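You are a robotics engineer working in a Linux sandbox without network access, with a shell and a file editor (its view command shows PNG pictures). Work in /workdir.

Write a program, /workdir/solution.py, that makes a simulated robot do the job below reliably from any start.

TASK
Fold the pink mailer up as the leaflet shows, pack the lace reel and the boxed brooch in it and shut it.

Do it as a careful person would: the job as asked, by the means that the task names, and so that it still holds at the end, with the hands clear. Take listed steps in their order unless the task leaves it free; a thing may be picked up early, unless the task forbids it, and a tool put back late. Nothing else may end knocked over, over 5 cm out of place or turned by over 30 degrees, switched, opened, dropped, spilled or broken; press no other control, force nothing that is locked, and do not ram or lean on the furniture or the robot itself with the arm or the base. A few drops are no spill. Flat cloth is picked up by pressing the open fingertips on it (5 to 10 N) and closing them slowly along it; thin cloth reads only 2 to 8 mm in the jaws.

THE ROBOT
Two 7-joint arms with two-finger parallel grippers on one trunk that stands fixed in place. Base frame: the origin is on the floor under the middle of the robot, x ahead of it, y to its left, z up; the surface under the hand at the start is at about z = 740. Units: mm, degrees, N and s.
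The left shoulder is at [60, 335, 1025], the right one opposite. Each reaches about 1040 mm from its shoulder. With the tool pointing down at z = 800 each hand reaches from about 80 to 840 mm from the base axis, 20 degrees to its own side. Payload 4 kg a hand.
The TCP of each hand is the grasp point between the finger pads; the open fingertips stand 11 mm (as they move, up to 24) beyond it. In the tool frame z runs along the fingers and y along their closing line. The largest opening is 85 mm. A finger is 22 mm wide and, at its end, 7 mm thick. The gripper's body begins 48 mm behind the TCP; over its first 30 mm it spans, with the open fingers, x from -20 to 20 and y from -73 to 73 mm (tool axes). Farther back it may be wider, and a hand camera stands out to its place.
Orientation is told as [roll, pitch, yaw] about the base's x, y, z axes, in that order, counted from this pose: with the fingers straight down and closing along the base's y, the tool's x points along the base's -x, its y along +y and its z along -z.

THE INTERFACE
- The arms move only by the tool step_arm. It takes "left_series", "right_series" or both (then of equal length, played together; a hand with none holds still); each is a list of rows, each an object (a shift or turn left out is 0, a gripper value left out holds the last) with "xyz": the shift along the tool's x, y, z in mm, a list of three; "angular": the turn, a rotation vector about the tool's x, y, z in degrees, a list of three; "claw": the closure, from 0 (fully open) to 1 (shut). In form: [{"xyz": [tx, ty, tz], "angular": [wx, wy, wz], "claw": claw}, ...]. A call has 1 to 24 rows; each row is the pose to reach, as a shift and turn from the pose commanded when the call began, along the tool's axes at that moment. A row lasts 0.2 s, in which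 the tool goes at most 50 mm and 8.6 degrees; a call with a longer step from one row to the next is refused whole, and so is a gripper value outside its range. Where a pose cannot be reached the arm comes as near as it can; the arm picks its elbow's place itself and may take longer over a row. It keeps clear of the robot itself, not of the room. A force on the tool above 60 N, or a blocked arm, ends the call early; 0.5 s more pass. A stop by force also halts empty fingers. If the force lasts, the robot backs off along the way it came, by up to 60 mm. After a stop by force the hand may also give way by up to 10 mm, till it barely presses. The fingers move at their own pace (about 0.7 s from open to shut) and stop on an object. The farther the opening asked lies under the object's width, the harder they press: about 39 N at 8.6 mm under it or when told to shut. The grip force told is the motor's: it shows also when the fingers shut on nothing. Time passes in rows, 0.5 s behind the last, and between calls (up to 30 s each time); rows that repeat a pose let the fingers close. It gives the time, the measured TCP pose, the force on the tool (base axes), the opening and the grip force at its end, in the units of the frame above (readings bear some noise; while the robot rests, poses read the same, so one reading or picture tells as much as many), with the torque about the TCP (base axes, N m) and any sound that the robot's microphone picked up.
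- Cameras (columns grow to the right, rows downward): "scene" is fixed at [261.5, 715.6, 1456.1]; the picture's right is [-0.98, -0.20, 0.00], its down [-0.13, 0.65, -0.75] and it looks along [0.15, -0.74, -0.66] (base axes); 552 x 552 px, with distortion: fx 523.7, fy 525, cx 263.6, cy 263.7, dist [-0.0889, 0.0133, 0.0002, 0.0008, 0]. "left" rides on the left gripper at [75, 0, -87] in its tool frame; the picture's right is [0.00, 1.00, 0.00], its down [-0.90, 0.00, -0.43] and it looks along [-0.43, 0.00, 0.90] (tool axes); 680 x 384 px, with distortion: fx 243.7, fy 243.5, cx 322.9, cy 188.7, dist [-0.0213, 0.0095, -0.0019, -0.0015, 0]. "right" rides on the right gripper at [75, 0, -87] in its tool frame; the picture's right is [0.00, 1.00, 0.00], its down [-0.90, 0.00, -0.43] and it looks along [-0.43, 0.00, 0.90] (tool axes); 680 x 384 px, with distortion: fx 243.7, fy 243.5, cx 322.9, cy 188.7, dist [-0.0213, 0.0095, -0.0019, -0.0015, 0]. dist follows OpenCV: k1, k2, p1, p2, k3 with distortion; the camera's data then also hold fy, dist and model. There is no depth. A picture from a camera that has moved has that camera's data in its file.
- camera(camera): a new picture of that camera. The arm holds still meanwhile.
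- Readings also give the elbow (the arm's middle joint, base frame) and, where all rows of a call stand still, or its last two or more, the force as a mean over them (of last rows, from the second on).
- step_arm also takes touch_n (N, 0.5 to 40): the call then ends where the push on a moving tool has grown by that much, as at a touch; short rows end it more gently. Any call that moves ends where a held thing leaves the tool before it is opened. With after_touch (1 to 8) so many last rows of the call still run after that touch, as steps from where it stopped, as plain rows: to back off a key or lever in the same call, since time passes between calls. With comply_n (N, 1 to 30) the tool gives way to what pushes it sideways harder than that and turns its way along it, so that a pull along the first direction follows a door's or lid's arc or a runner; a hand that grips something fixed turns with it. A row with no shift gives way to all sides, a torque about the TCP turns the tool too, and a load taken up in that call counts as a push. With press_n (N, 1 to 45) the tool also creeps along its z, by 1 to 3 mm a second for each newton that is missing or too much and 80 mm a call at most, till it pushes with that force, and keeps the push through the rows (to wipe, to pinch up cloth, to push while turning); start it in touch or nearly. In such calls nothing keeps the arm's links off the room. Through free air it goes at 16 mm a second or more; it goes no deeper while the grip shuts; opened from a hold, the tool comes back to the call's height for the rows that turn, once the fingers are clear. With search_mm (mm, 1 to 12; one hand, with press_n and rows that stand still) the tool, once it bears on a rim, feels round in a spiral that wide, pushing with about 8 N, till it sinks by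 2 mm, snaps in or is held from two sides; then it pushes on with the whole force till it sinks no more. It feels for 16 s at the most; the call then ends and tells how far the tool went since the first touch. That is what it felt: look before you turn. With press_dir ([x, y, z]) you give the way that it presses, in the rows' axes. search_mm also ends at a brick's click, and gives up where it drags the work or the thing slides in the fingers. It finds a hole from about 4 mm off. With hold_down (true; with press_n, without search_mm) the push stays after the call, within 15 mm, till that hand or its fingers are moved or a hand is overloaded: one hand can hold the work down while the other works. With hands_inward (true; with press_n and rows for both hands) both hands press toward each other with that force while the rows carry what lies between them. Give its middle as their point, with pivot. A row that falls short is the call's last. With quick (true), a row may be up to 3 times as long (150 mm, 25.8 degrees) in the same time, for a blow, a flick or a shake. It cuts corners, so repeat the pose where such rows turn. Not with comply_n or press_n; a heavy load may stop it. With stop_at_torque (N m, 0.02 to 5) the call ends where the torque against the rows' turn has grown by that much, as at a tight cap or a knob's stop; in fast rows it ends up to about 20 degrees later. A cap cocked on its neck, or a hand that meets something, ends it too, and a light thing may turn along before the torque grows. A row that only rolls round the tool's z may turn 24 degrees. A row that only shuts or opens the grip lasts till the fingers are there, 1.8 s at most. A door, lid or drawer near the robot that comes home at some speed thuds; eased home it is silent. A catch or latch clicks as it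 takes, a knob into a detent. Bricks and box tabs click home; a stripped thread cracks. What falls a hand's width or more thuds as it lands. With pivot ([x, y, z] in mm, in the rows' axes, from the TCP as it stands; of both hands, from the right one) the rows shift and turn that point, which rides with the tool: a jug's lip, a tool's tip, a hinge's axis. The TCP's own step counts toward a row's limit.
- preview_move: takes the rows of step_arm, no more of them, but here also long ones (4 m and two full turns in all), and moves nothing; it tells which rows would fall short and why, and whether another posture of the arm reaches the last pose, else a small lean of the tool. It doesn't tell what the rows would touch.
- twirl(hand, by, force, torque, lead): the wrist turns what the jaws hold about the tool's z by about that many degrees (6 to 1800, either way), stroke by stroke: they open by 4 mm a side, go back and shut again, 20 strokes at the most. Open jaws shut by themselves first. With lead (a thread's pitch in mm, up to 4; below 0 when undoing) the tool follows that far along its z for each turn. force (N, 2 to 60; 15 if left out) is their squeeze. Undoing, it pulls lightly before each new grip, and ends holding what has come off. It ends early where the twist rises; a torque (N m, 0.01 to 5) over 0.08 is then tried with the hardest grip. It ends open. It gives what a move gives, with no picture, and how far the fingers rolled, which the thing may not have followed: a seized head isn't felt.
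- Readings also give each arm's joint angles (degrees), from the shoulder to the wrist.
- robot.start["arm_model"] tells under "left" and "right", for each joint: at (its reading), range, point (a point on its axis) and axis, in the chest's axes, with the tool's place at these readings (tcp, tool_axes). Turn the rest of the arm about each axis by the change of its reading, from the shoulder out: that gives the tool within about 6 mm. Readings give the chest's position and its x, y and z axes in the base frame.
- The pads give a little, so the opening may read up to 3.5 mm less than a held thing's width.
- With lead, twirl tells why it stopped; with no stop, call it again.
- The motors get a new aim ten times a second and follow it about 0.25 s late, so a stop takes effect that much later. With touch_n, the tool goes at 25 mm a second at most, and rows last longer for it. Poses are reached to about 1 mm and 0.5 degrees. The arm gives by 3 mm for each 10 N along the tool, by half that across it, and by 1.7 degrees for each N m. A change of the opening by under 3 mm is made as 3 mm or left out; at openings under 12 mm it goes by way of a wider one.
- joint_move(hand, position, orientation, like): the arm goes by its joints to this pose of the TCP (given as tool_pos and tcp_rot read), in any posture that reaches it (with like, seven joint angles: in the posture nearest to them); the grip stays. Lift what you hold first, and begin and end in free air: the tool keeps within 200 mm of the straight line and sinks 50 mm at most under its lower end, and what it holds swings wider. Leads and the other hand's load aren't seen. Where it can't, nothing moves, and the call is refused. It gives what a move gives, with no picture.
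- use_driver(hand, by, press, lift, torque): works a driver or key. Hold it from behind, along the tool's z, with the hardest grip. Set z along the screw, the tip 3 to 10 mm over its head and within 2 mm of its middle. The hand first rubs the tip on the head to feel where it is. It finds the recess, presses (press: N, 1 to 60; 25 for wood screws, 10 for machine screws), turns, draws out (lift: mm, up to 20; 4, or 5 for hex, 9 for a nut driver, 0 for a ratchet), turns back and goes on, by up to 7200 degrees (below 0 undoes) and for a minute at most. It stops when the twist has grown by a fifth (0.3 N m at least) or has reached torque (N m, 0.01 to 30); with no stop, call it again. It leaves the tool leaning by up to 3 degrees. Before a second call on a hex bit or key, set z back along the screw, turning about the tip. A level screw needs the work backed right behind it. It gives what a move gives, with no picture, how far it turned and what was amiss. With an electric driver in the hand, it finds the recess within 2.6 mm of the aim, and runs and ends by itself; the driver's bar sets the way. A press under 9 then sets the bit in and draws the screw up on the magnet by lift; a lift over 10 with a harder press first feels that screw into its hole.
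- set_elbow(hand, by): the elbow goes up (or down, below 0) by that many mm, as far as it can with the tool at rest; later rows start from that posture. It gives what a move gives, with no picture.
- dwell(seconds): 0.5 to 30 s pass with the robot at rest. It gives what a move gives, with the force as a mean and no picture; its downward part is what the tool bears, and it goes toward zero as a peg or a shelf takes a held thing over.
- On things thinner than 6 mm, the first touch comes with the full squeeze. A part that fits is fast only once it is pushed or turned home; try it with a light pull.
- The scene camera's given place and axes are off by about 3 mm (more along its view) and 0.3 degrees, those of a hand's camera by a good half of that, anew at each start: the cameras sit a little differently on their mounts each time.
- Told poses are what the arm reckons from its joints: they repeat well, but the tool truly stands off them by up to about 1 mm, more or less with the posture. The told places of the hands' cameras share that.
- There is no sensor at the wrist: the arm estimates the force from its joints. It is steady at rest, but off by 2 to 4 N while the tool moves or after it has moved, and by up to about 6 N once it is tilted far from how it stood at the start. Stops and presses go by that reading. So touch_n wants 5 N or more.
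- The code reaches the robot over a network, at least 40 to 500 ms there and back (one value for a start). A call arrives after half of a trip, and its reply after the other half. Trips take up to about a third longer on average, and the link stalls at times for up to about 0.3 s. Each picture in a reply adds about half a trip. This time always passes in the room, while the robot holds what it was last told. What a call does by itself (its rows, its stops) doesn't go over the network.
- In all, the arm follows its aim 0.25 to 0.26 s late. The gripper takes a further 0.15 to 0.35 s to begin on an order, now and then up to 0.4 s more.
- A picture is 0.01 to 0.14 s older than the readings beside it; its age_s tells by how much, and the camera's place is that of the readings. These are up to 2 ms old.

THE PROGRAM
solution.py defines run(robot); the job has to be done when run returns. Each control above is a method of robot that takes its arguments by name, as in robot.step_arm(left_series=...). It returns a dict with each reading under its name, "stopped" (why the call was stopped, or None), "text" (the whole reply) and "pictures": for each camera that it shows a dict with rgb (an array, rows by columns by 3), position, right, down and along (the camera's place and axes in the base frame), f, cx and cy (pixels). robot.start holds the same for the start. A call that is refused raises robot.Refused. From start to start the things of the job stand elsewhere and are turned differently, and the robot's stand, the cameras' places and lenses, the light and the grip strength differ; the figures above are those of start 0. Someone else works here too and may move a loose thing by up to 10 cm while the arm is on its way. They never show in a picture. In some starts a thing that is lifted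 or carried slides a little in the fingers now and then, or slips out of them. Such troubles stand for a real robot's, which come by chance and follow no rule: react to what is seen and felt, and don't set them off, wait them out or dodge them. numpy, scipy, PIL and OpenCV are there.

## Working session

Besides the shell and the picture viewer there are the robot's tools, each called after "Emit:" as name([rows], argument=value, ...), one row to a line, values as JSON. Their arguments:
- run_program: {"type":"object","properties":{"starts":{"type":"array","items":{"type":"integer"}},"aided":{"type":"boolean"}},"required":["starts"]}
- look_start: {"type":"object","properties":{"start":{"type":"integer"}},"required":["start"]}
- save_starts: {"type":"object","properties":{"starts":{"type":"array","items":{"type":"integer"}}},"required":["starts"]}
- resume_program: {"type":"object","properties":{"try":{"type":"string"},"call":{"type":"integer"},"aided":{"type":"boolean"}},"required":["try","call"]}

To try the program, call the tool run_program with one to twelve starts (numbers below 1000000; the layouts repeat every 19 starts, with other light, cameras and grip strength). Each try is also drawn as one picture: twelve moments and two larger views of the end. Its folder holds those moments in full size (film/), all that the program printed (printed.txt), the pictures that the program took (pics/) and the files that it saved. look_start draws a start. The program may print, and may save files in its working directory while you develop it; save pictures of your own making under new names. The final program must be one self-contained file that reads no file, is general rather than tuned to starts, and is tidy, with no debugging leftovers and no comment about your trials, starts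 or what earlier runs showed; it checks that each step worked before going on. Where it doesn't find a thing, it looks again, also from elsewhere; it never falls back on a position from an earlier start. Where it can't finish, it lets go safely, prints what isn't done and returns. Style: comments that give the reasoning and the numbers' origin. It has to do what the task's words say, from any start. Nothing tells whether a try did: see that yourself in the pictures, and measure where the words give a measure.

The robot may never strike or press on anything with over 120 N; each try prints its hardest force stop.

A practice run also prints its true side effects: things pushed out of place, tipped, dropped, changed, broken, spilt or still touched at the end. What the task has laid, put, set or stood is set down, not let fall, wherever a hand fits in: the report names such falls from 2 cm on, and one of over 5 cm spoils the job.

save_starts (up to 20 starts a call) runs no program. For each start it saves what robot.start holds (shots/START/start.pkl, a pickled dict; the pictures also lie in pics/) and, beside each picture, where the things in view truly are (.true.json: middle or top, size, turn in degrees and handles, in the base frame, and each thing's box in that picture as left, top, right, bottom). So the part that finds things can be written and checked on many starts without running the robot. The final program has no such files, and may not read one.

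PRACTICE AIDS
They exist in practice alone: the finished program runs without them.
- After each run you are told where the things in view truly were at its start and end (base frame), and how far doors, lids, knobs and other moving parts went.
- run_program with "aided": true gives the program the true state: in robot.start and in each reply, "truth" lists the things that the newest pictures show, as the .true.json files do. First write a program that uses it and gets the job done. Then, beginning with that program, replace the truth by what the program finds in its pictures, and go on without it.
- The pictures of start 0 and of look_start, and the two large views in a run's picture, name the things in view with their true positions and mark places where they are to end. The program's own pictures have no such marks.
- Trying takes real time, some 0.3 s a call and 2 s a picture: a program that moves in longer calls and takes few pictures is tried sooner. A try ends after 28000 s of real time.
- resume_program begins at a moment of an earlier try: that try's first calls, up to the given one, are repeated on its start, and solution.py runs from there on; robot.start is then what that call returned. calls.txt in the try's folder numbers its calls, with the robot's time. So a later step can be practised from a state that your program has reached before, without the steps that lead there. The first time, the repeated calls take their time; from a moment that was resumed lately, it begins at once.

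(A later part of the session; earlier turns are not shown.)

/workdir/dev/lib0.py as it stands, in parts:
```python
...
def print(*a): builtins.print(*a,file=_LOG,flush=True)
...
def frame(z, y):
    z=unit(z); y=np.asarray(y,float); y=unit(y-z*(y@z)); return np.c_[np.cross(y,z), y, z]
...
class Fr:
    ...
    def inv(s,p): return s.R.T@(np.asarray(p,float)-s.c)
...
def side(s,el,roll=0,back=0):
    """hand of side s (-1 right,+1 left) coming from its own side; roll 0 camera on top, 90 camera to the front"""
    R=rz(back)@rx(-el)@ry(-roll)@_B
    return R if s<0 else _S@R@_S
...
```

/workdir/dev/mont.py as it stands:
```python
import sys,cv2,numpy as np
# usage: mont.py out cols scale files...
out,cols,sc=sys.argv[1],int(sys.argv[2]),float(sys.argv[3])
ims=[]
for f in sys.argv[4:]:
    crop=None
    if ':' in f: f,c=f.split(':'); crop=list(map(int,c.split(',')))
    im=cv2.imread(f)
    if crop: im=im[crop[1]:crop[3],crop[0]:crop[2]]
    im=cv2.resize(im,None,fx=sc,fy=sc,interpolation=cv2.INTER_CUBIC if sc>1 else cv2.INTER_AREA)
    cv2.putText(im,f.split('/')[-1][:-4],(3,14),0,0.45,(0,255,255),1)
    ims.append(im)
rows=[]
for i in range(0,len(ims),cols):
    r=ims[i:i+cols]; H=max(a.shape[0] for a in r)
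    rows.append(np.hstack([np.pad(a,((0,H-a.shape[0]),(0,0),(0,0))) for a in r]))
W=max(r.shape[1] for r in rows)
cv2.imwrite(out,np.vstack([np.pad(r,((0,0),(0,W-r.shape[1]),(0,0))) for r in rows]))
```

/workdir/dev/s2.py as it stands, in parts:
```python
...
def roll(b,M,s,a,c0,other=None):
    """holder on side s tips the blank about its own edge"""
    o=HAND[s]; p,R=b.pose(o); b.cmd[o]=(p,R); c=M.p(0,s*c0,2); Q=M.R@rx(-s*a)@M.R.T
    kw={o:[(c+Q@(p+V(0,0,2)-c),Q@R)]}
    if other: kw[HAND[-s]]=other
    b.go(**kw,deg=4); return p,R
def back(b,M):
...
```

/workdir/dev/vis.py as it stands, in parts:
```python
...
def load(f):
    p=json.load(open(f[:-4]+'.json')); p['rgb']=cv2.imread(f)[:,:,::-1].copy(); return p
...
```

View /workdir/v/starts_right.png

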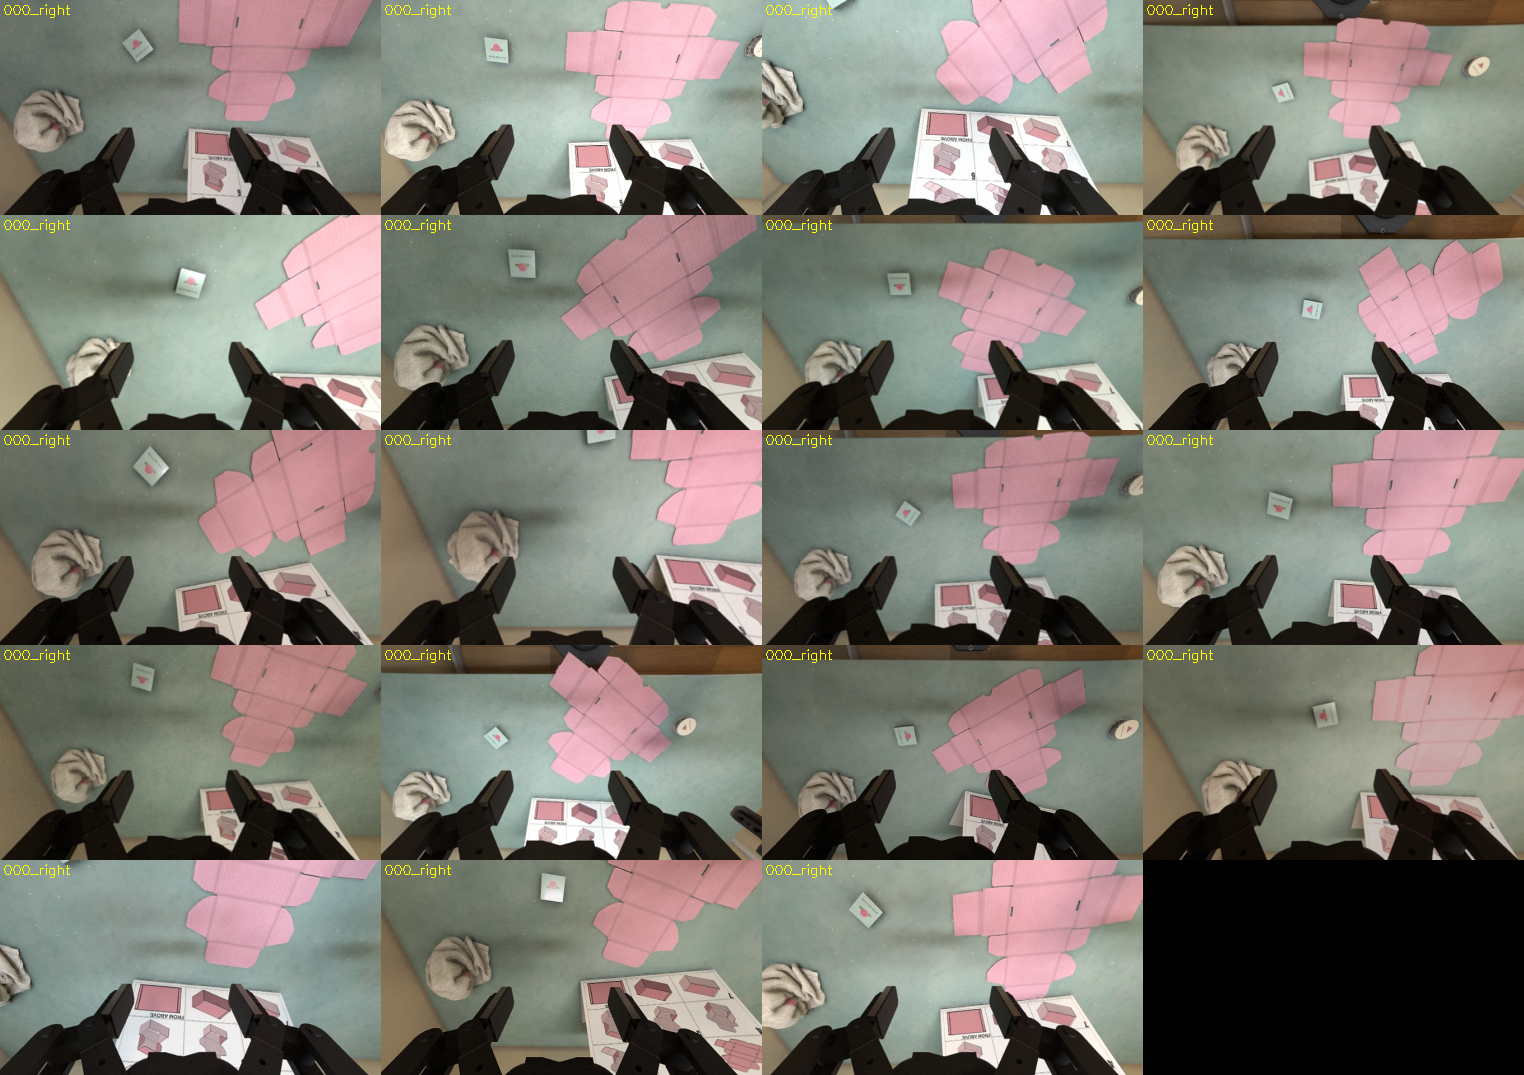

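```bash
mkdir -p /workdir/src; cd /workdir; cat > src/p1_geom.py <<'E'
import cv2
import numpy as np
from scipy.spatial.transform import Rotation

# ---------------------------------------------------------------------------------------------
# Geometry. Units are mm, degrees, N and s. A side s is +1 for the left and -1 for the right.
# ---------------------------------------------------------------------------------------------

LEFT, RIGHT = 1, -1
HAND = {LEFT: 'left', RIGHT: 'right'}
TABLE_Z = 740.0
DOWN = np.diag([-1.0, 1.0, -1.0])  # the tool's axes with the fingers straight down
TIP = 24.0                         # the shut fingertips stand this far beyond the TCP
# Corners of the shut fingertips from their middle: 22 x 14 at the end, 22 x 26 from 6 mm back.
TIP_CORNERS = np.array([(i * 11, j * y, z) for i in (1, -1) for j in (1, -1)
                        for y, z in ((7, 0), (13, -6))], float)


def vec(*a):
    return np.array(a, float)


def sin(a):
    return np.sin(np.radians(a))


def cos(a):
    return np.cos(np.radians(a))


def wrap(a, period=360.0):
    return (a + period / 2) % period - period / 2


def rx(a):
    return np.array([[1, 0, 0], [0, cos(a), -sin(a)], [0, sin(a), cos(a)]])


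def ry(a):
    return np.array([[cos(a), 0, sin(a)], [0, 1, 0], [-sin(a), 0, cos(a)]])


def rz(a):
    return np.array([[cos(a), -sin(a), 0], [sin(a), cos(a), 0], [0, 0, 1]])


def from_side(s, rise, roll=0, swing=0):
    """Tool axes of a hand that comes from its own side and points `rise` below the level.

    With roll 0 the camera is on top and the jaws close along x; with roll 90 the camera is
    toward the robot. A swing above 0 turns the fingers away from the robot.
    """
    axes = rz(swing) @ rx(-rise) @ ry(-roll) @ np.array([[0, 1, 0], [0, 0, 1], [1, 0, 0.0]])
    mirror = np.diag([1.0, -1.0, 1.0])
    return axes if s == RIGHT else mirror @ axes @ mirror


def tip_reach(gap):
    """How far the fingertips stand beyond the TCP: they swing on links, 24 mm shut to 11 open."""
    return TIP - 30.3 * (0.997 - np.sqrt(1 - ((gap / 2 + 4.5) / 57.15) ** 2))


def beside(point, normal, axes, corners=TIP_CORNERS):
    """Middle of the shut fingertips when they touch the face with this point and outward normal."""
    return point + normal * np.max(-(corners @ axes.T) @ normal)


class Frame:
    """A place on the table with a heading. The mailer's has its origin under the middle of the
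    base panel and its x toward the lid."""

    def __init__(self, x, y, yaw):
        self.x, self.y, self.yaw = float(x), float(y), float(yaw)
        self.origin, self.axes = vec(x, y, TABLE_Z), rz(yaw)

    def point(self, p):
        return self.origin + np.asarray(p, float) @ self.axes.T

    def local(self, p):
        return (np.asarray(p, float) - self.origin) @ self.axes

    def tip(self, p, axes, gap=0, at=(0, 0, TIP)):
        """Waypoint (TCP, tool axes, opening) that puts the tool's point `at` on this frame's p."""
        axes = self.axes @ axes
        return self.point(p) - axes @ vec(*at), axes, gap

    def offset(self, other):
        """Distance and difference of heading to another frame."""
        return np.hypot(self.x - other.x, self.y - other.y), abs(wrap(self.yaw - other.yaw))


# ---------------------------------------------------------------------------------------------
# The mailer's pattern, measured on rectified pictures of the flat blank.
# ---------------------------------------------------------------------------------------------

CARD = 2.8        # thickness; the creases lie at half of it
END_X = 51.6      # creases of the front and the back wall
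SIDE_Y = 83.2     # creases of the side walls
EAR_Y = 79.8      # creases of the ears
WING_Y = 72.0     # creases of the lid's wings
RIM = 63.2        # height of the lid's crease once the back wall stands
LID = 99.4        # from the lid's crease to the tuck flap's


def make_pattern():
    """name -> (parent, point on the crease, crease axis, outline on the flat blank)."""
    def strip(x0, x1, y):
        return [(x0, -y), (x1, -y), (x1, y), (x0, y)]

    ear = [(54.5, EAR_Y), (112, EAR_Y), (111, 103.5), (96.5, 128), (58.5, 128), (54.5, 124)]
    wing = [(116.5, WING_Y), (121, 90), (131, 105), (143, 117), (157, 127), (187, 127), (206, WING_Y)]
    tuck = [(214.2, 69), (255, 69), (266, 64), (270.4, 53)]
    pattern = {
        'base': (None, None, None, strip(-END_X, END_X, SIDE_Y)),
        'front': ('base', (-END_X, 0), (0, 1), strip(-113.5, -END_X, EAR_Y)),
        'back': ('base', (END_X, 0), (0, -1), strip(END_X, 114.8, EAR_Y)),
        'lid': ('back', (114.8, 0), (0, -1), strip(114.8, 214.2, WING_Y)),
        'tuck': ('lid', (214.2, 0), (0, -1), tuck + [(x, -y) for x, y in tuck[::-1]]),
    }
    for s in HAND:
        for name, parent, crease, outline in (
                ('back ear', 'back', EAR_Y, ear),
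                ('front ear', 'front', EAR_Y, [(-x, y) for x, y in ear]),
                ('wing', 'lid', WING_Y, wing),
                ('outer', 'base', SIDE_Y, [(-53, SIDE_Y), (53, SIDE_Y), (53, 146.3), (-53, 146.3)]),
                ('top', ('outer', s), 146.3, [(-49, 146.3), (49, 146.3), (49, 153), (-49, 153)]),
                ('inner', ('top', s), 153, [(-48.5, 153), (48.5, 153), (46, 214.5), (-46, 214.5)])):
            pattern[name, s] = (parent, (0, s * crease), (s, 0), [(x, s * y) for x, y in outline])
    return pattern


PATTERN = make_pattern()


def fold(angles):
    """name -> (rotation, shift) from the flat blank to the mailer's frame at these crease angles."""
    placed = {'base': (np.eye(3), vec(0, 0, CARD / 2))}
    for name, (parent, point, axis, _) in PATTERN.items():
        if parent is not None:
            turn, shift = placed[parent]
            angle = angles.get(name, 0.0)
            bend, point = rx(axis[0] * angle) @ ry(axis[1] * angle), vec(*point, 0)
            placed[name] = (turn @ bend, shift + turn @ (point - bend @ point))
    return placed


def along_outline(outline, step):
    """Points round a polygon, about `step` apart, corners included."""
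    corners = np.array(outline, float)
    return np.vstack([np.linspace(a, b, int(np.linalg.norm(b - a) / step) + 1, endpoint=False)
                      for a, b in zip(corners, np.roll(corners, -1, 0))])


# The rims of both faces of each panel, which is all that a silhouette can be made of.
RIMS = [(name, np.c_[points, np.full(len(points), z)])
        for name, points in ((n, along_outline(p[3], 4.0)) for n, p in PATTERN.items())
        for z in (CARD / 2, -CARD / 2)]


def rim_points(frame, angles):
    placed = fold(angles)
    return frame.point(np.vstack([p @ placed[n][0].T + placed[n][1] for n, p in RIMS]))

E
cat > src/p2_vision.py <<'E'

# ---------------------------------------------------------------------------------------------
# Vision
# ---------------------------------------------------------------------------------------------

class View:
    """A picture with its camera. Colours are judged against the green of the table top in the
    same picture, since exposure and colour cast differ between cameras."""

    def __init__(self, picture):
        self.position = np.asarray(picture['position'], float)
        self.axes = np.array([picture[k] for k in ('right', 'down', 'along')], float)
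        self.focal = vec(picture['f'], picture.get('fy', picture['f']))
        self.centre = vec(picture['cx'], picture['cy'])
        self.lens = picture.get('dist', np.zeros(5))
        self.rgb = cv2.GaussianBlur(np.asarray(picture['rgb'], np.float32), (0, 0), 0.7)
        red, green, blue = np.moveaxis(self.rgb, -1, 0)
        self.light = self.rgb.mean(-1)
        greenish = (green > red + 2) & (green > blue - 6) & (self.light > 40)
        table = np.median(self.rgb[greenish], 0) if greenish.sum() > 2000 else vec(120, 140, 128)
        # Zero on the table in light or shade, and linear in the pixel, so blur doesn't shift edges.
        self.red = red - green * float(table[0] / table[1])
        self.redness = self.red / (green + 10)
        self.yellowness = (green * float(table[2] / table[1]) - blue) / (green + 10)
        # Black (the grippers) and white both lie a little on the red side of the table.
        neutral = float(1 - table[0] / table[1])
        lit = self.light > 0.25 * table.mean()
        self.table = lit & (self.redness < 0.03 + 0.4 * neutral) & (self.light > 30)
        # The wooden floor is as red as the card, but much yellower.
        self.pink = lit & (self.redness > 0.03 + 1.4 * neutral) & (self.yellowness < 0.12)

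    def project(self, points):
        """Pixels of base-frame points; those behind the camera land far outside the picture."""
        p = (np.asarray(points, float) - self.position) @ self.axes.T
        x, y = np.moveaxis(p[..., :2] / np.maximum(p[..., 2:], 5.0), -1, 0)
        k1, k2, p1, p2, k3 = self.lens
        r2 = x * x + y * y
        near = np.minimum(1.0, 3.0 / (r2 + 1e-9))  # the lens model ends at the picture's corners
        r2 = r2 * near
        radial = 1 + r2 * (k1 + r2 * (k2 + r2 * k3))
        u = x * radial + 2 * p1 * x * y * near + p2 * (r2 + 2 * x * x * near)
        v = y * radial + p1 * (r2 + 2 * y * y * near) + 2 * p2 * x * y * near
        return np.clip(np.stack([u, v], -1) * self.focal + self.centre, -8000, 8000)

    def sample(self, image, pixels):
        """The image at these pixels (a 2-d array of them); 0 outside the picture."""
        return cv2.remap(np.asarray(image, np.float32), pixels.astype(np.float32), None, cv2.INTER_LINEAR)

    def on_plane(self, pixel, z):
        """The point at this height that shows at this pixel."""
        camera = np.array([[self.focal[0], 0, self.centre[0]], [0, self.focal[1], self.centre[1]], [0, 0, 1]])
        ray = vec(*cv2.undistortPoints(np.array([[pixel]], float), camera, np.array(self.lens))[0, 0], 1)
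        ray = ray @ self.axes
        return self.position + ray * (z - self.position[2]) / min(ray[2], -1e-3)


def silhouette(view, pixels):
    """Which of the rim's pixels lie on the mailer's silhouette, and their outward normals."""
    height, width = view.light.shape
    mask = np.zeros((2 * height, 2 * width), np.uint8)  # twice as fine: an edge is 2 pixels wide
    rings = np.split(pixels, np.cumsum([len(p) for _, p in RIMS])[:-1])
    for upper, lower in zip(rings[::2], rings[1::2]):
        hull = cv2.convexHull(np.round(16 * np.vstack([upper, lower])).astype(np.int32))
        cv2.fillConvexPoly(mask, hull, 1, shift=3)
    tangent = np.vstack([np.roll(r, -1, 0) - np.roll(r, 1, 0) for r in rings])
    normal = tangent[:, ::-1] * (1, -1) / (np.linalg.norm(tangent, axis=1, keepdims=True) + 1e-9)
    steps = vec(-4, -0.8, 0.8, 4)[:, None]
    covered = view.sample(mask, 2 * (pixels[:, None] + steps * normal[:, None])) > 0.5
    flip = ~covered[:, :2].any(1) & covered[:, 2]
    edge = flip | ~covered[:, 2:].any(1) & covered[:, 1]
    edge &= (pixels > 4).all(1) & (pixels < (width - 5, height - 5)).all(1)
    normal[flip] *= -1
    return np.flatnonzero(edge), normal[edge]


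def card_edges(view, pixels, normals, reach):
    """For each pixel, how far along its normal the nearest step from card to table lies (else nan)."""
    steps = np.arange(-reach - 3, reach + 3.01, 0.5)
    line = pixels[:, None] + steps[:, None] * normals[:, None]
    red, pink, table = (view.sample(image, line) for image in (view.red, view.pink, view.table))
    # The step is where the profile crosses the mean of its values 2.5 pixels to either side.
    excess = red[:, 5:-5] - (red[:, :-10] + red[:, 10:]) / 2
    clean = (pink[:, :-10] > 0.5) & (table[:, 10:] > 0.5)
    crossing = clean[:, :-1] & (excess[:, :-1] >= 0) & (excess[:, 1:] < 0)
    where = steps[5:-6] + 0.5 * excess[:, :-1] / np.maximum(excess[:, :-1] - excess[:, 1:], 1e-6)
    where = np.where(crossing, where, np.inf)
    nearest = where[np.arange(len(where)), np.abs(where).argmin(1)]
    return np.where(np.isfinite(nearest), nearest, np.nan)


class Fit:
    """The mailer's place and the angles of the creases named in `free`, fitted so that its
    silhouette lies on the edges between card and table. `free` gives each angle's uncertainty."""

    def __init__(self, views, frame, angles, free=None, reaches=(14, 10, 7, 4, 3, 2, 2)):
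        free = free or {}
        guess = vec(frame.x, frame.y, frame.yaw, *(angles.get(n, 0) for n in free))
        prior = np.diag(1 / vec(15, 15, 8, *free.values()) ** 2)

        def model(p):
            return rim_points(Frame(*p[:3]), {**angles, **dict(zip(free, p[3:]))})

        p = guess.copy()
        for reach in reaches:
            points = model(p)
            moved = [model(p + step) for step in 0.2 * np.eye(len(p))]
            slopes, misses = [np.zeros((0, len(p)))], [np.zeros(0)]
            for view in views:
                pixels = view.project(points)
                index, normals = silhouette(view, pixels)
                if len(index):
                    misses.append(card_edges(view, pixels[index], normals, reach))
                    slopes.append(np.stack([((view.project(m[index]) - pixels[index]) * normals).sum(1)
                                            for m in moved], 1) / 0.2)
            slopes, misses = np.vstack(slopes), np.concatenate(misses)
            slopes, misses = slopes[~np.isnan(misses)], misses[~np.isnan(misses)]
            step = np.zeros(len(p))
            for _ in range(6):  # Cauchy weights; neighbours on an edge count as a quarter each
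                weight = 0.25 / (1 + ((misses - slopes @ step) / (0.3 * reach)) ** 2)
                information = slopes.T @ (weight[:, None] * slopes) + prior
                step = np.linalg.solve(information, slopes.T @ (weight * misses) + prior @ (guess - p))
            p += step
        self.frame = Frame(*p[:3])
        self.angles = {**angles, **dict(zip(free, p[3:]))}
        self.support = int((np.abs(misses - slopes @ step) < 1.0).sum())
        self.spread = dict(zip(['x', 'y', 'yaw', *free], np.sqrt(np.diag(np.linalg.inv(information)))))


def table_grid(step):
    """x and y of a grid over all of the table that the hands can reach."""
    return np.meshgrid(np.arange(100, 900, step), np.arange(-700, 700, step), indexing='ij')


def find_blank(views):
    """Rough place of the flat blank: its outline is matched with a plan of card against table."""
    step, half = 5.0, 62
    x, y = table_grid(step)
    points = np.dstack([x, y, np.full(x.shape, TABLE_Z + CARD)])
    plan = np.clip(sum(v.sample(1.0 * v.pink - v.table, v.project(points)) for v in views), -1, 1)
    plan = np.pad(plan, half)
    best = (-np.inf, None)
    for yaw in range(0, 360, 4):
        shape = np.zeros((2 * half + 1, 2 * half + 1), np.float32)
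        for _, _, _, outline in PATTERN.values():
            corners = np.array(outline, float) @ rz(yaw)[:2, :2].T / step + half
            cv2.fillConvexPoly(shape, np.round(8 * corners[:, ::-1]).astype(np.int32), 1, shift=3)
        shape = 2 * shape - cv2.dilate(shape, np.ones((11, 11)))  # card +1, a band round it -1
        score = cv2.matchTemplate(plan, shape, cv2.TM_CCORR) / np.abs(shape).sum()
        cell = np.unravel_index(score.argmax(), score.shape)
        if score[cell] > best[0]:
            best = (score[cell], Frame(x[cell], y[cell], wrap(yaw)))
    return best[1] if best[0] > 0.5 else None

E
cat > dev/tv1.py <<'E'
import pickle,json,glob,time,sys
exec(open('src/p1_geom.py').read()+open('src/p2_vision.py').read())
np.set_printoptions(suppress=True,precision=1,linewidth=200)
def truth(n):
    T={}
    for f in glob.glob(f'shots/{n}/pics/*.true.json'):
        for t in json.load(open(f))['things']: T[t['name']]=t
    return T
def start(n): return pickle.load(open(f'shots/{n}/start.pkl','rb'))
def overlay(v,frame,angles,sc=2):
    im=cv2.resize(v.rgb[:,:,::-1].astype(np.uint8),None,fx=sc,fy=sc,interpolation=cv2.INTER_CUBIC)
    px=v.project(rim_points(frame,angles)); i,n=silhouette(v,px)
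    e=card_edges(v,px[i],n,2) if len(i) else []
    for p,d in zip(px[i],e):
        cv2.circle(im,tuple(np.round((p+.5)*sc-.5).astype(int).tolist()),1,(0,0,255) if np.isnan(d) else (255,0,0) if abs(d)<1 else (0,255,255),-1)
    return im
def classes(v):
    im=v.rgb[:,:,::-1].astype(np.uint8)//2; im[v.pink]=(255,0,255); im[v.table]=(0,160,0); return im
if __name__=='__main__':
    for n in range(19):
        s=start(n); T=truth(n); m=T['pink mailer']; vs={k:View(p) for k,p in s['pictures'].items()}
        t0=time.time(); F=find_blank(list(vs.values())); t1=time.time()
        tr=vec(*m['centre'][:2],m['yaw']+90); err=lambda F: vec(F.x-tr[0],F.y-tr[1],wrap(F.yaw-tr[2]))
        out=[]
        for k,v in vs.items():
            f=Fit([v],F,{}); out.append('%s %s n%d'%(k[0],err(f.frame),f.support))
            if k!='scene': cv2.imwrite(f'v/c_{n}_{k}.png',classes(v))
            cv2.imwrite(f'v/o_{n}_{k}.png',overlay(v,f.frame,{}))
        print(n,err(F),' | '.join(out),'%.1f %.1f'%(t1-t0,(time.time()-t1)/3))
E
python3 dev/tv1.py
```

```text
0 [-1. -1.  1.] s [-0.1 -4.6  0. ] n487 | r [ 0.3  0.6 -0.1] n322 | l [-1.9 -0.   0. ] n461 0.5 0.2
1 [-2.  0. -1.] s [ 0.6  1.7 -0.2] n474 | r [-0.4  1.8 -0.1] n421 | l [-0.8 -1.7 -0.6] n217 0.3 0.1
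2 [-2.  2.  0.] s [1.3 1.4 0.5] n348 | r [ 1.3 -2.9  0.7] n317 | l [-1.9  0.6  0.1] n201 0.3 0.2
3 [-3. -1.  0.] s [ 1.   7.7 -0.3] n245 | r [-2.1 -1.9 -0.1] n455 | l [ 0.5 -1.3 -0.1] n401 0.3 0.2
4 [-2.  2.  0.] s [ 5.2 -3.8  0.1] n314 | r [-2.9  0.2  0.4] n173 | l [-3.8  1.6 -0.5] n334 0.3 0.2
5 [-2.  4. -2.] s [ 2.3  2.1 -0.1] n500 | r [-3.   0.9  0. ] n286 | l [-0.2 -1.   0.1] n376 0.3 0.2
6 [ 2. -2. -2.] s [ 6.6 -6.   0.2] n385 | r [-0.2 -2.5 -0. ] n477 | l [-2.9 -2.4  0.4] n394 0.3 0.1
7 [-1.  3.  2.] s [-2.1  3.9  0.4] n328 | r [-0.3  0.8  0.5] n377 | l [-1.   1.1  0.6] n413 0.3 0.2
8 [-3. -1.  1.] s [ 5.2 -2.2 -0.7] n469 | r [-1.   0.5  0.2] n215 | l [-3.5 -1.4 -0.4] n210 0.3 0.2
9 [0. 1. 0.] s [ 3.4 -0.8  0.1] n367 | r [-1.4  8.5 -0.5] n117 | l [-2.5 -0.6  0.1] n107 0.3 0.2
10 [-1.  3. -1.] s [ 6.5  4.4 -0.2] n306 | r [-0.2  0.4  0.2] n368 | l [ 0.9  0.3 -0. ] n335 0.3 0.2
11 [ 3.  2. -2.] s [ 5.5 -2.9 -0.4] n537 | r [ 0.3  0.4 -0.4] n324 | l [-4.2  1.2 -0.6] n223 0.3 0.1
12 [ 0. -5.  2.] s [-1.4 -2.7  0.2] n364 | r [ 1.4 -4.3 -0.1] n250 | l [ 3.1 -1.3 -0.2] n301 0.3 0.2
13 [ 2.  3. -1.] s [ 6.6  2.4 -0.5] n341 | r [-2.7 -1.2 -0.2] n442 | l [-0.2 -0.4 -0.2] n344 0.3 0.2
14 [-2.  1.  0.] s [ 0.7  2.8 -0.6] n473 | r [ 0.6 -5.2 -0.8] n349 | l [-0.9 -2.1 -0.6] n454 0.3 0.1
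15 [-6.  4.  2.] s [-3.9  8.1  0.4] n366 | r [-5.5  2.2  0.1] n254 | l [-1.7  0.8 -0.1] n422 0.3 0.2
16 [12.  0.  1.] s [13.3 -3.5  0.7] n370 | r [-1.9  1.1  0.5] n223 | l [-1.6  1.1  0. ] n199 0.3 0.1
17 [3. 0. 1.] s [4.4 0.2 0.1] n239 | r [ 1.4 -0.3  0.5] n239 | l [-2.9 -1.7  0.3] n405 0.3 0.1
18 [-3.  0. -1.] s [-0.1  3.6 -0.3] n685 | r [-0.6  0.8 -0.1] n275 | l [-1.4 -0.8 -0.2] n523 0.3 0.1
```

```bash
cd /workdir; python3 dev/mont.py v/m.png 4 0.56 v/c_9_left.png v/c_9_right.png v/c_4_left.png v/c_15_left.png v/c_15_right.png v/c_12_left.png v/c_12_right.png v/c_7_right.png v/c_0_right.png v/c_6_left.png v/c_11_left.png v/c_3_right.png;  python3 dev/mont.py v/m2.png 2 1 v/o_14_right.png:500,0,1300,500 v/o_18_left.png:100,0,900,500 v/o_15_right.png:560,0,1360,500 v/o_3_right.png:500,0,1300,500
```

```text
(no output)
```

View /workdir/v/m.png

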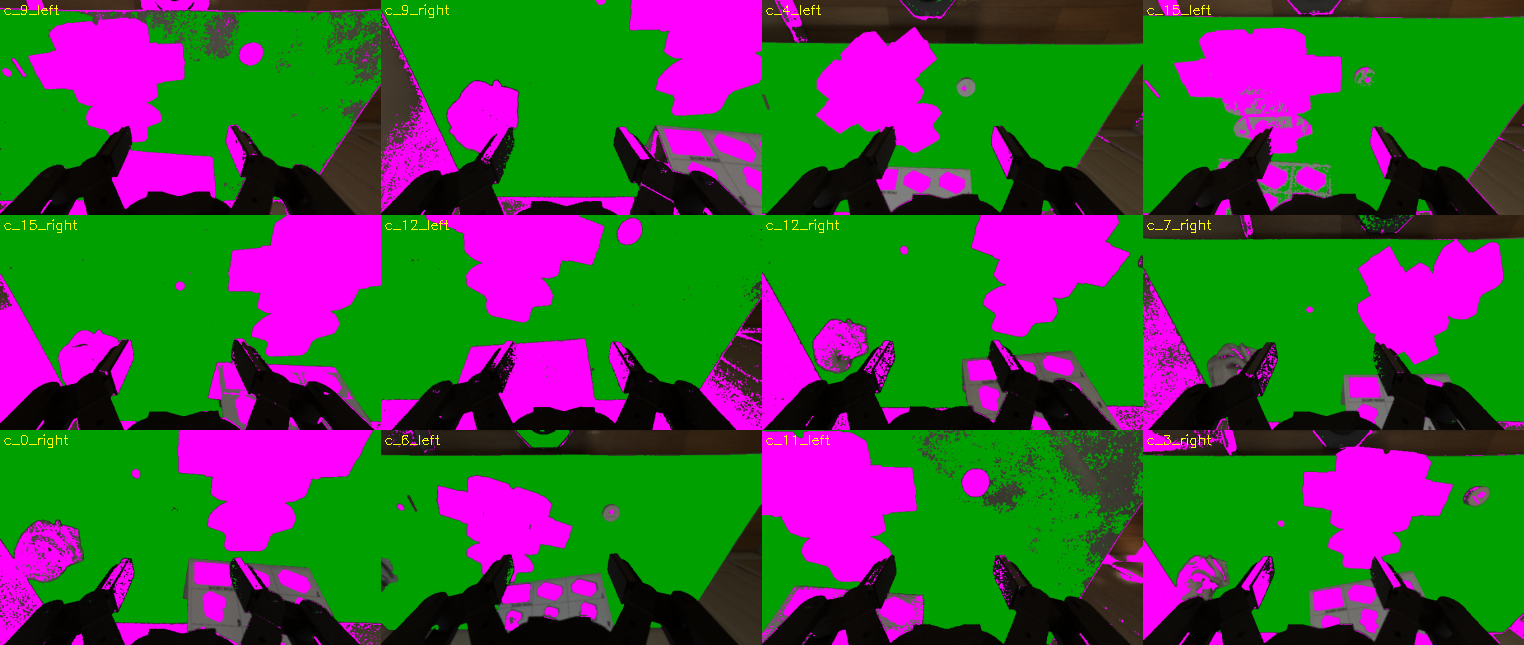

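View /workdir/v/m2.png

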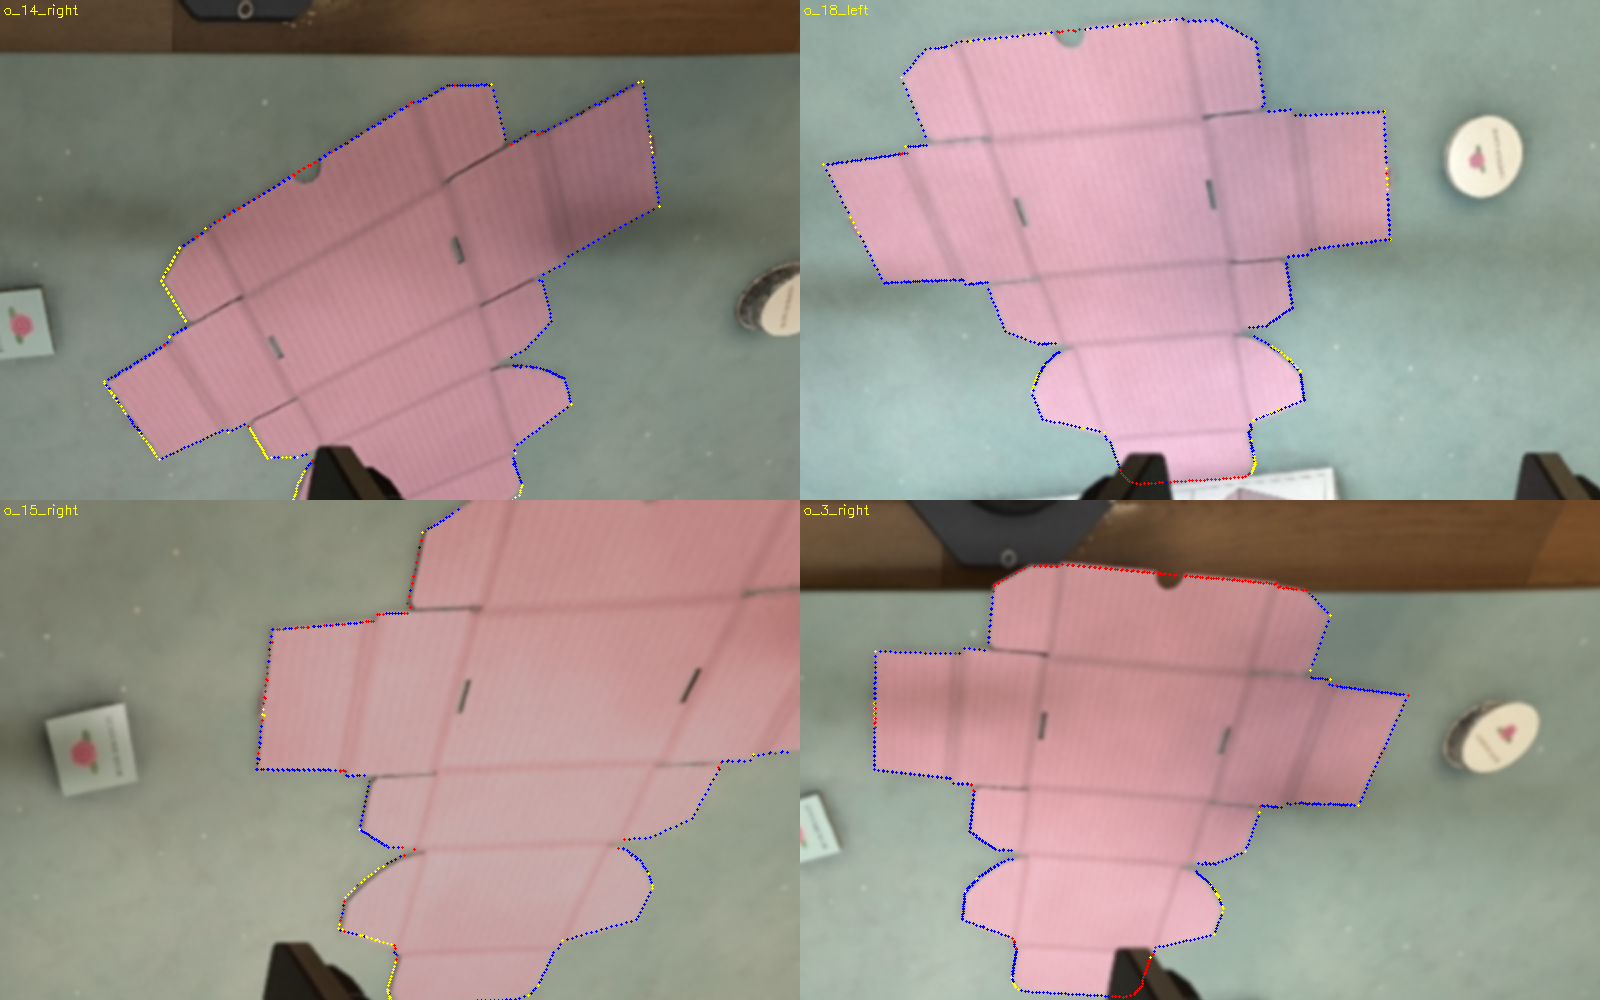

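```bash
cd /workdir; cat > dev/tv2.py <<'E'
__name__='x'; exec(open('dev/tv1.py').read())
np.set_printoptions(precision=2)
for n in range(19):
    s=start(n); T=truth(n); m=T['pink mailer']; F=Frame(*m['centre'][:2],m['yaw']+90)
    for k in ('left','right'):
        v=View(s['pictures'][k]); mask=np.zeros(v.light.shape,np.uint8); pl=fold({})
        for nm,p in PATTERN.items():
            q=v.project(F.point(np.c_[np.array(p[3]),np.full(len(p[3]),2.8)])); cv2.fillConvexPoly(mask,np.round(q).astype(np.int32),1)
        lit=cv2.erode((v.light>45).astype(np.uint8),np.ones((7,7)))>0
        ins=(cv2.erode(mask,np.ones((11,11)))>0)&lit; out=(cv2.dilate(mask,np.ones((41,41)))>0)&~(cv2.dilate(mask,np.ones((15,15)))>0)&lit
        out[230:]=0; out[:40]=0
        P=lambda a,m,q=(2,50,98): np.percentile(a[m],q)
        print(n,k[0],'card',P(v.redness,ins),P(v.yellowness,ins),P(v.rgb[...,0],ins,(50,98)).round(),'table',P(v.redness,out,(2,50,90)),np.median(v.rgb[out],0).round(), 'finger',np.median(v.rgb[360:,290:360],(0,1)).round())
E
python3 dev/tv2.py
```

```text
0 l card [0.4  0.42 0.44] [-0.17 -0.15 -0.13] [194. 208.] table [-0.04 -0.01  0.01] [123. 134. 121.] finger [17. 13. 10.]
0 r card [0.41 0.44 0.46] [-0.16 -0.13 -0.12] [195. 211.] table [-0.04 -0.01  0.03] [128. 139. 130.] finger [21. 17. 13.]
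1 l card [0.25 0.34 0.39] [-0.16 -0.15 -0.14] [254. 255.] table [-0.04 -0.02  0.01] [183. 198. 190.] finger [25. 23. 19.]
1 r card [0.26 0.35 0.4 ] [-0.14 -0.12 -0.11] [252. 255.] table [-0.04 -0.    0.02] [166. 183. 172.] finger [30. 26. 19.]
2 l card [0.35 0.38 0.43] [-0.17 -0.15 -0.12] [233. 243.] table [-0.04 -0.01  0.08] [164. 175. 161.] finger [34. 29. 24.]
2 r card [0.33 0.37 0.41] [-0.16 -0.13 -0.11] [243. 255.] table [-0.03  0.01  0.03] [167. 188. 178.] finger [35. 34. 30.]
3 l card [0.33 0.42 0.46] [-0.15 -0.13 -0.09] [205. 245.] table [-0.04 -0.01  0.01] [156. 168. 148.] finger [21. 16. 10.]
3 r card [0.33 0.42 0.45] [-0.15 -0.13 -0.09] [202. 238.] table [-0.03 -0.    0.01] [143. 155. 140.] finger [24. 19. 14.]
4 l card [0.21 0.28 0.45] [-0.15 -0.13 -0.09] [254. 255.] table [-0.02 -0.    0.42] [184. 200. 183.] finger [24. 18. 12.]
4 r card [0.28 0.33 0.38] [-0.15 -0.13 -0.12] [254. 255.] table [-0.01  0.01  0.02] [188. 207. 191.] finger [29. 24. 17.]
5 l card [0.4  0.43 0.44] [-0.16 -0.14 -0.13] [192. 214.] table [-0.03 -0.    0.02] [122. 136. 120.] finger [17. 14. 10.]
5 r card [0.39 0.42 0.45] [-0.16 -0.14 -0.12] [182. 211.] table [-0.04 -0.    0.02] [117. 131. 118.] finger [19. 16. 12.]
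6 l card [0.34 0.38 0.45] [-0.19 -0.17 -0.13] [191. 208.] table [-0.05 -0.01  0.01] [116. 134. 126.] finger [12.  9.  5.]
6 r card [0.36 0.4  0.47] [-0.18 -0.15 -0.11] [207. 226.] table [-0.05  0.01  0.02] [125. 140. 126.] finger [25. 20. 12.]
7 l card [0.34 0.4  0.47] [-0.15 -0.13 -0.09] [232. 246.] table [-0.04 -0.01  0.03] [154. 163. 150.] finger [20. 14.  9.]
7 r card [0.33 0.4  0.47] [-0.15 -0.13 -0.09] [226. 243.] table [-0.03  0.    0.04] [147. 159. 147.] finger [23. 18. 12.]
8 l card [0.4  0.43 0.48] [-0.15 -0.13 -0.12] [205. 219.] table [-0.04 -0.01  0.02] [132. 138. 122.] finger [18. 14. 10.]
8 r card [0.41 0.44 0.49] [-0.15 -0.14 -0.12] [201. 217.] table [-0.03  0.    0.02] [129. 137. 122.] finger [18. 15. 11.]
9 l card [0.4  0.48 0.52] [-0.14 -0.12 -0.09] [226. 253.] table [-0.02  0.02  0.04] [152. 152. 137.] finger [25. 17. 11.]
9 r card [0.39 0.42 0.47] [-0.15 -0.13 -0.12] [242. 252.] table [-0.02  0.01  0.03] [167. 181. 172.] finger [26. 22. 17.]
10 l card [0.4  0.43 0.46] [-0.17 -0.15 -0.13] [190. 220.] table [-0.04 -0.01  0.01] [133. 150. 143.] finger [18. 14. 10.]
10 r card [0.4  0.44 0.47] [-0.16 -0.13 -0.11] [190. 216.] table [-0.04 -0.    0.02] [122. 135. 124.] finger [18. 14.  8.]
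11 l card [0.36 0.41 0.44] [-0.15 -0.13 -0.1 ] [201. 222.] table [-0.03 -0.    0.01] [139. 146. 131.] finger [24. 18. 13.]
11 r card [0.35 0.39 0.43] [-0.16 -0.14 -0.11] [216. 235.] table [-0.03 -0.    0.01] [144. 157. 145.] finger [24. 20. 15.]
12 l card [0.43 0.45 0.48] [-0.15 -0.13 -0.11] [179. 189.] table [-0.04 -0.01  0.01] [120. 126. 105.] finger [16. 11.  7.]
12 r card [0.41 0.45 0.48] [-0.14 -0.12 -0.1 ] [185. 195.] table [-0.03 -0.    0.02] [120. 130. 110.] finger [19. 15.  9.]
13 l card [0.37 0.42 0.47] [-0.17 -0.14 -0.12] [200. 229.] table [-0.04 -0.02 -0.  ] [148. 166. 157.] finger [19. 14. 11.]
13 r card [0.38 0.44 0.48] [-0.15 -0.13 -0.1 ] [209. 254.] table [-0.03  0.    0.04] [146. 160. 150.] finger [31. 26. 20.]
14 l card [0.38 0.41 0.45] [-0.18 -0.16 -0.12] [219. 240.] table [-0.04 -0.01  0.01] [129. 139. 127.] finger [16. 11.  7.]
14 r card [0.39 0.42 0.47] [-0.17 -0.15 -0.11] [184. 202.] table [-0.03  0.    0.02] [111. 119. 106.] finger [17. 12.  7.]
15 l card [0.09 0.18 0.45] [-0.13 -0.12 -0.08] [254. 255.] table [-0.03  0.    0.02] [201. 210. 188.] finger [29. 22. 14.]
15 r card [0.2  0.29 0.44] [-0.13 -0.12 -0.1 ] [200. 202.] table [-0.02  0.01  0.03] [151. 158. 140.] finger [19. 13.  7.]
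16 l card [0.34 0.38 0.41] [-0.17 -0.15 -0.14] [208. 222.] table [-0.04 -0.02  0.01] [136. 160. 158.] finger [25. 23. 21.]
16 r card [0.36 0.4  0.43] [-0.15 -0.13 -0.11] [223. 236.] table [-0.04 -0.01  0.02] [145. 165. 160.] finger [30. 26. 24.]
17 l card [0.4  0.44 0.49] [-0.15 -0.13 -0.09] [173. 204.] table [-0.03 -0.    0.01] [117. 125. 107.] finger [19. 15. 10.]
17 r card [0.42 0.45 0.49] [-0.14 -0.12 -0.09] [201. 221.] table [-0.02  0.01  0.04] [140. 150. 135.] finger [18. 15. 11.]
18 l card [0.33 0.37 0.4 ] [-0.17 -0.14 -0.12] [223. 242.] table [-0.04 -0.01  0.01] [150. 169. 160.] finger [22. 19. 16.]
18 r card [0.36 0.41 0.44] [-0.15 -0.13 -0.1 ] [233. 251.] table [-0.02  0.01  0.02] [159. 170. 156.] finger [28. 23. 17.]
```

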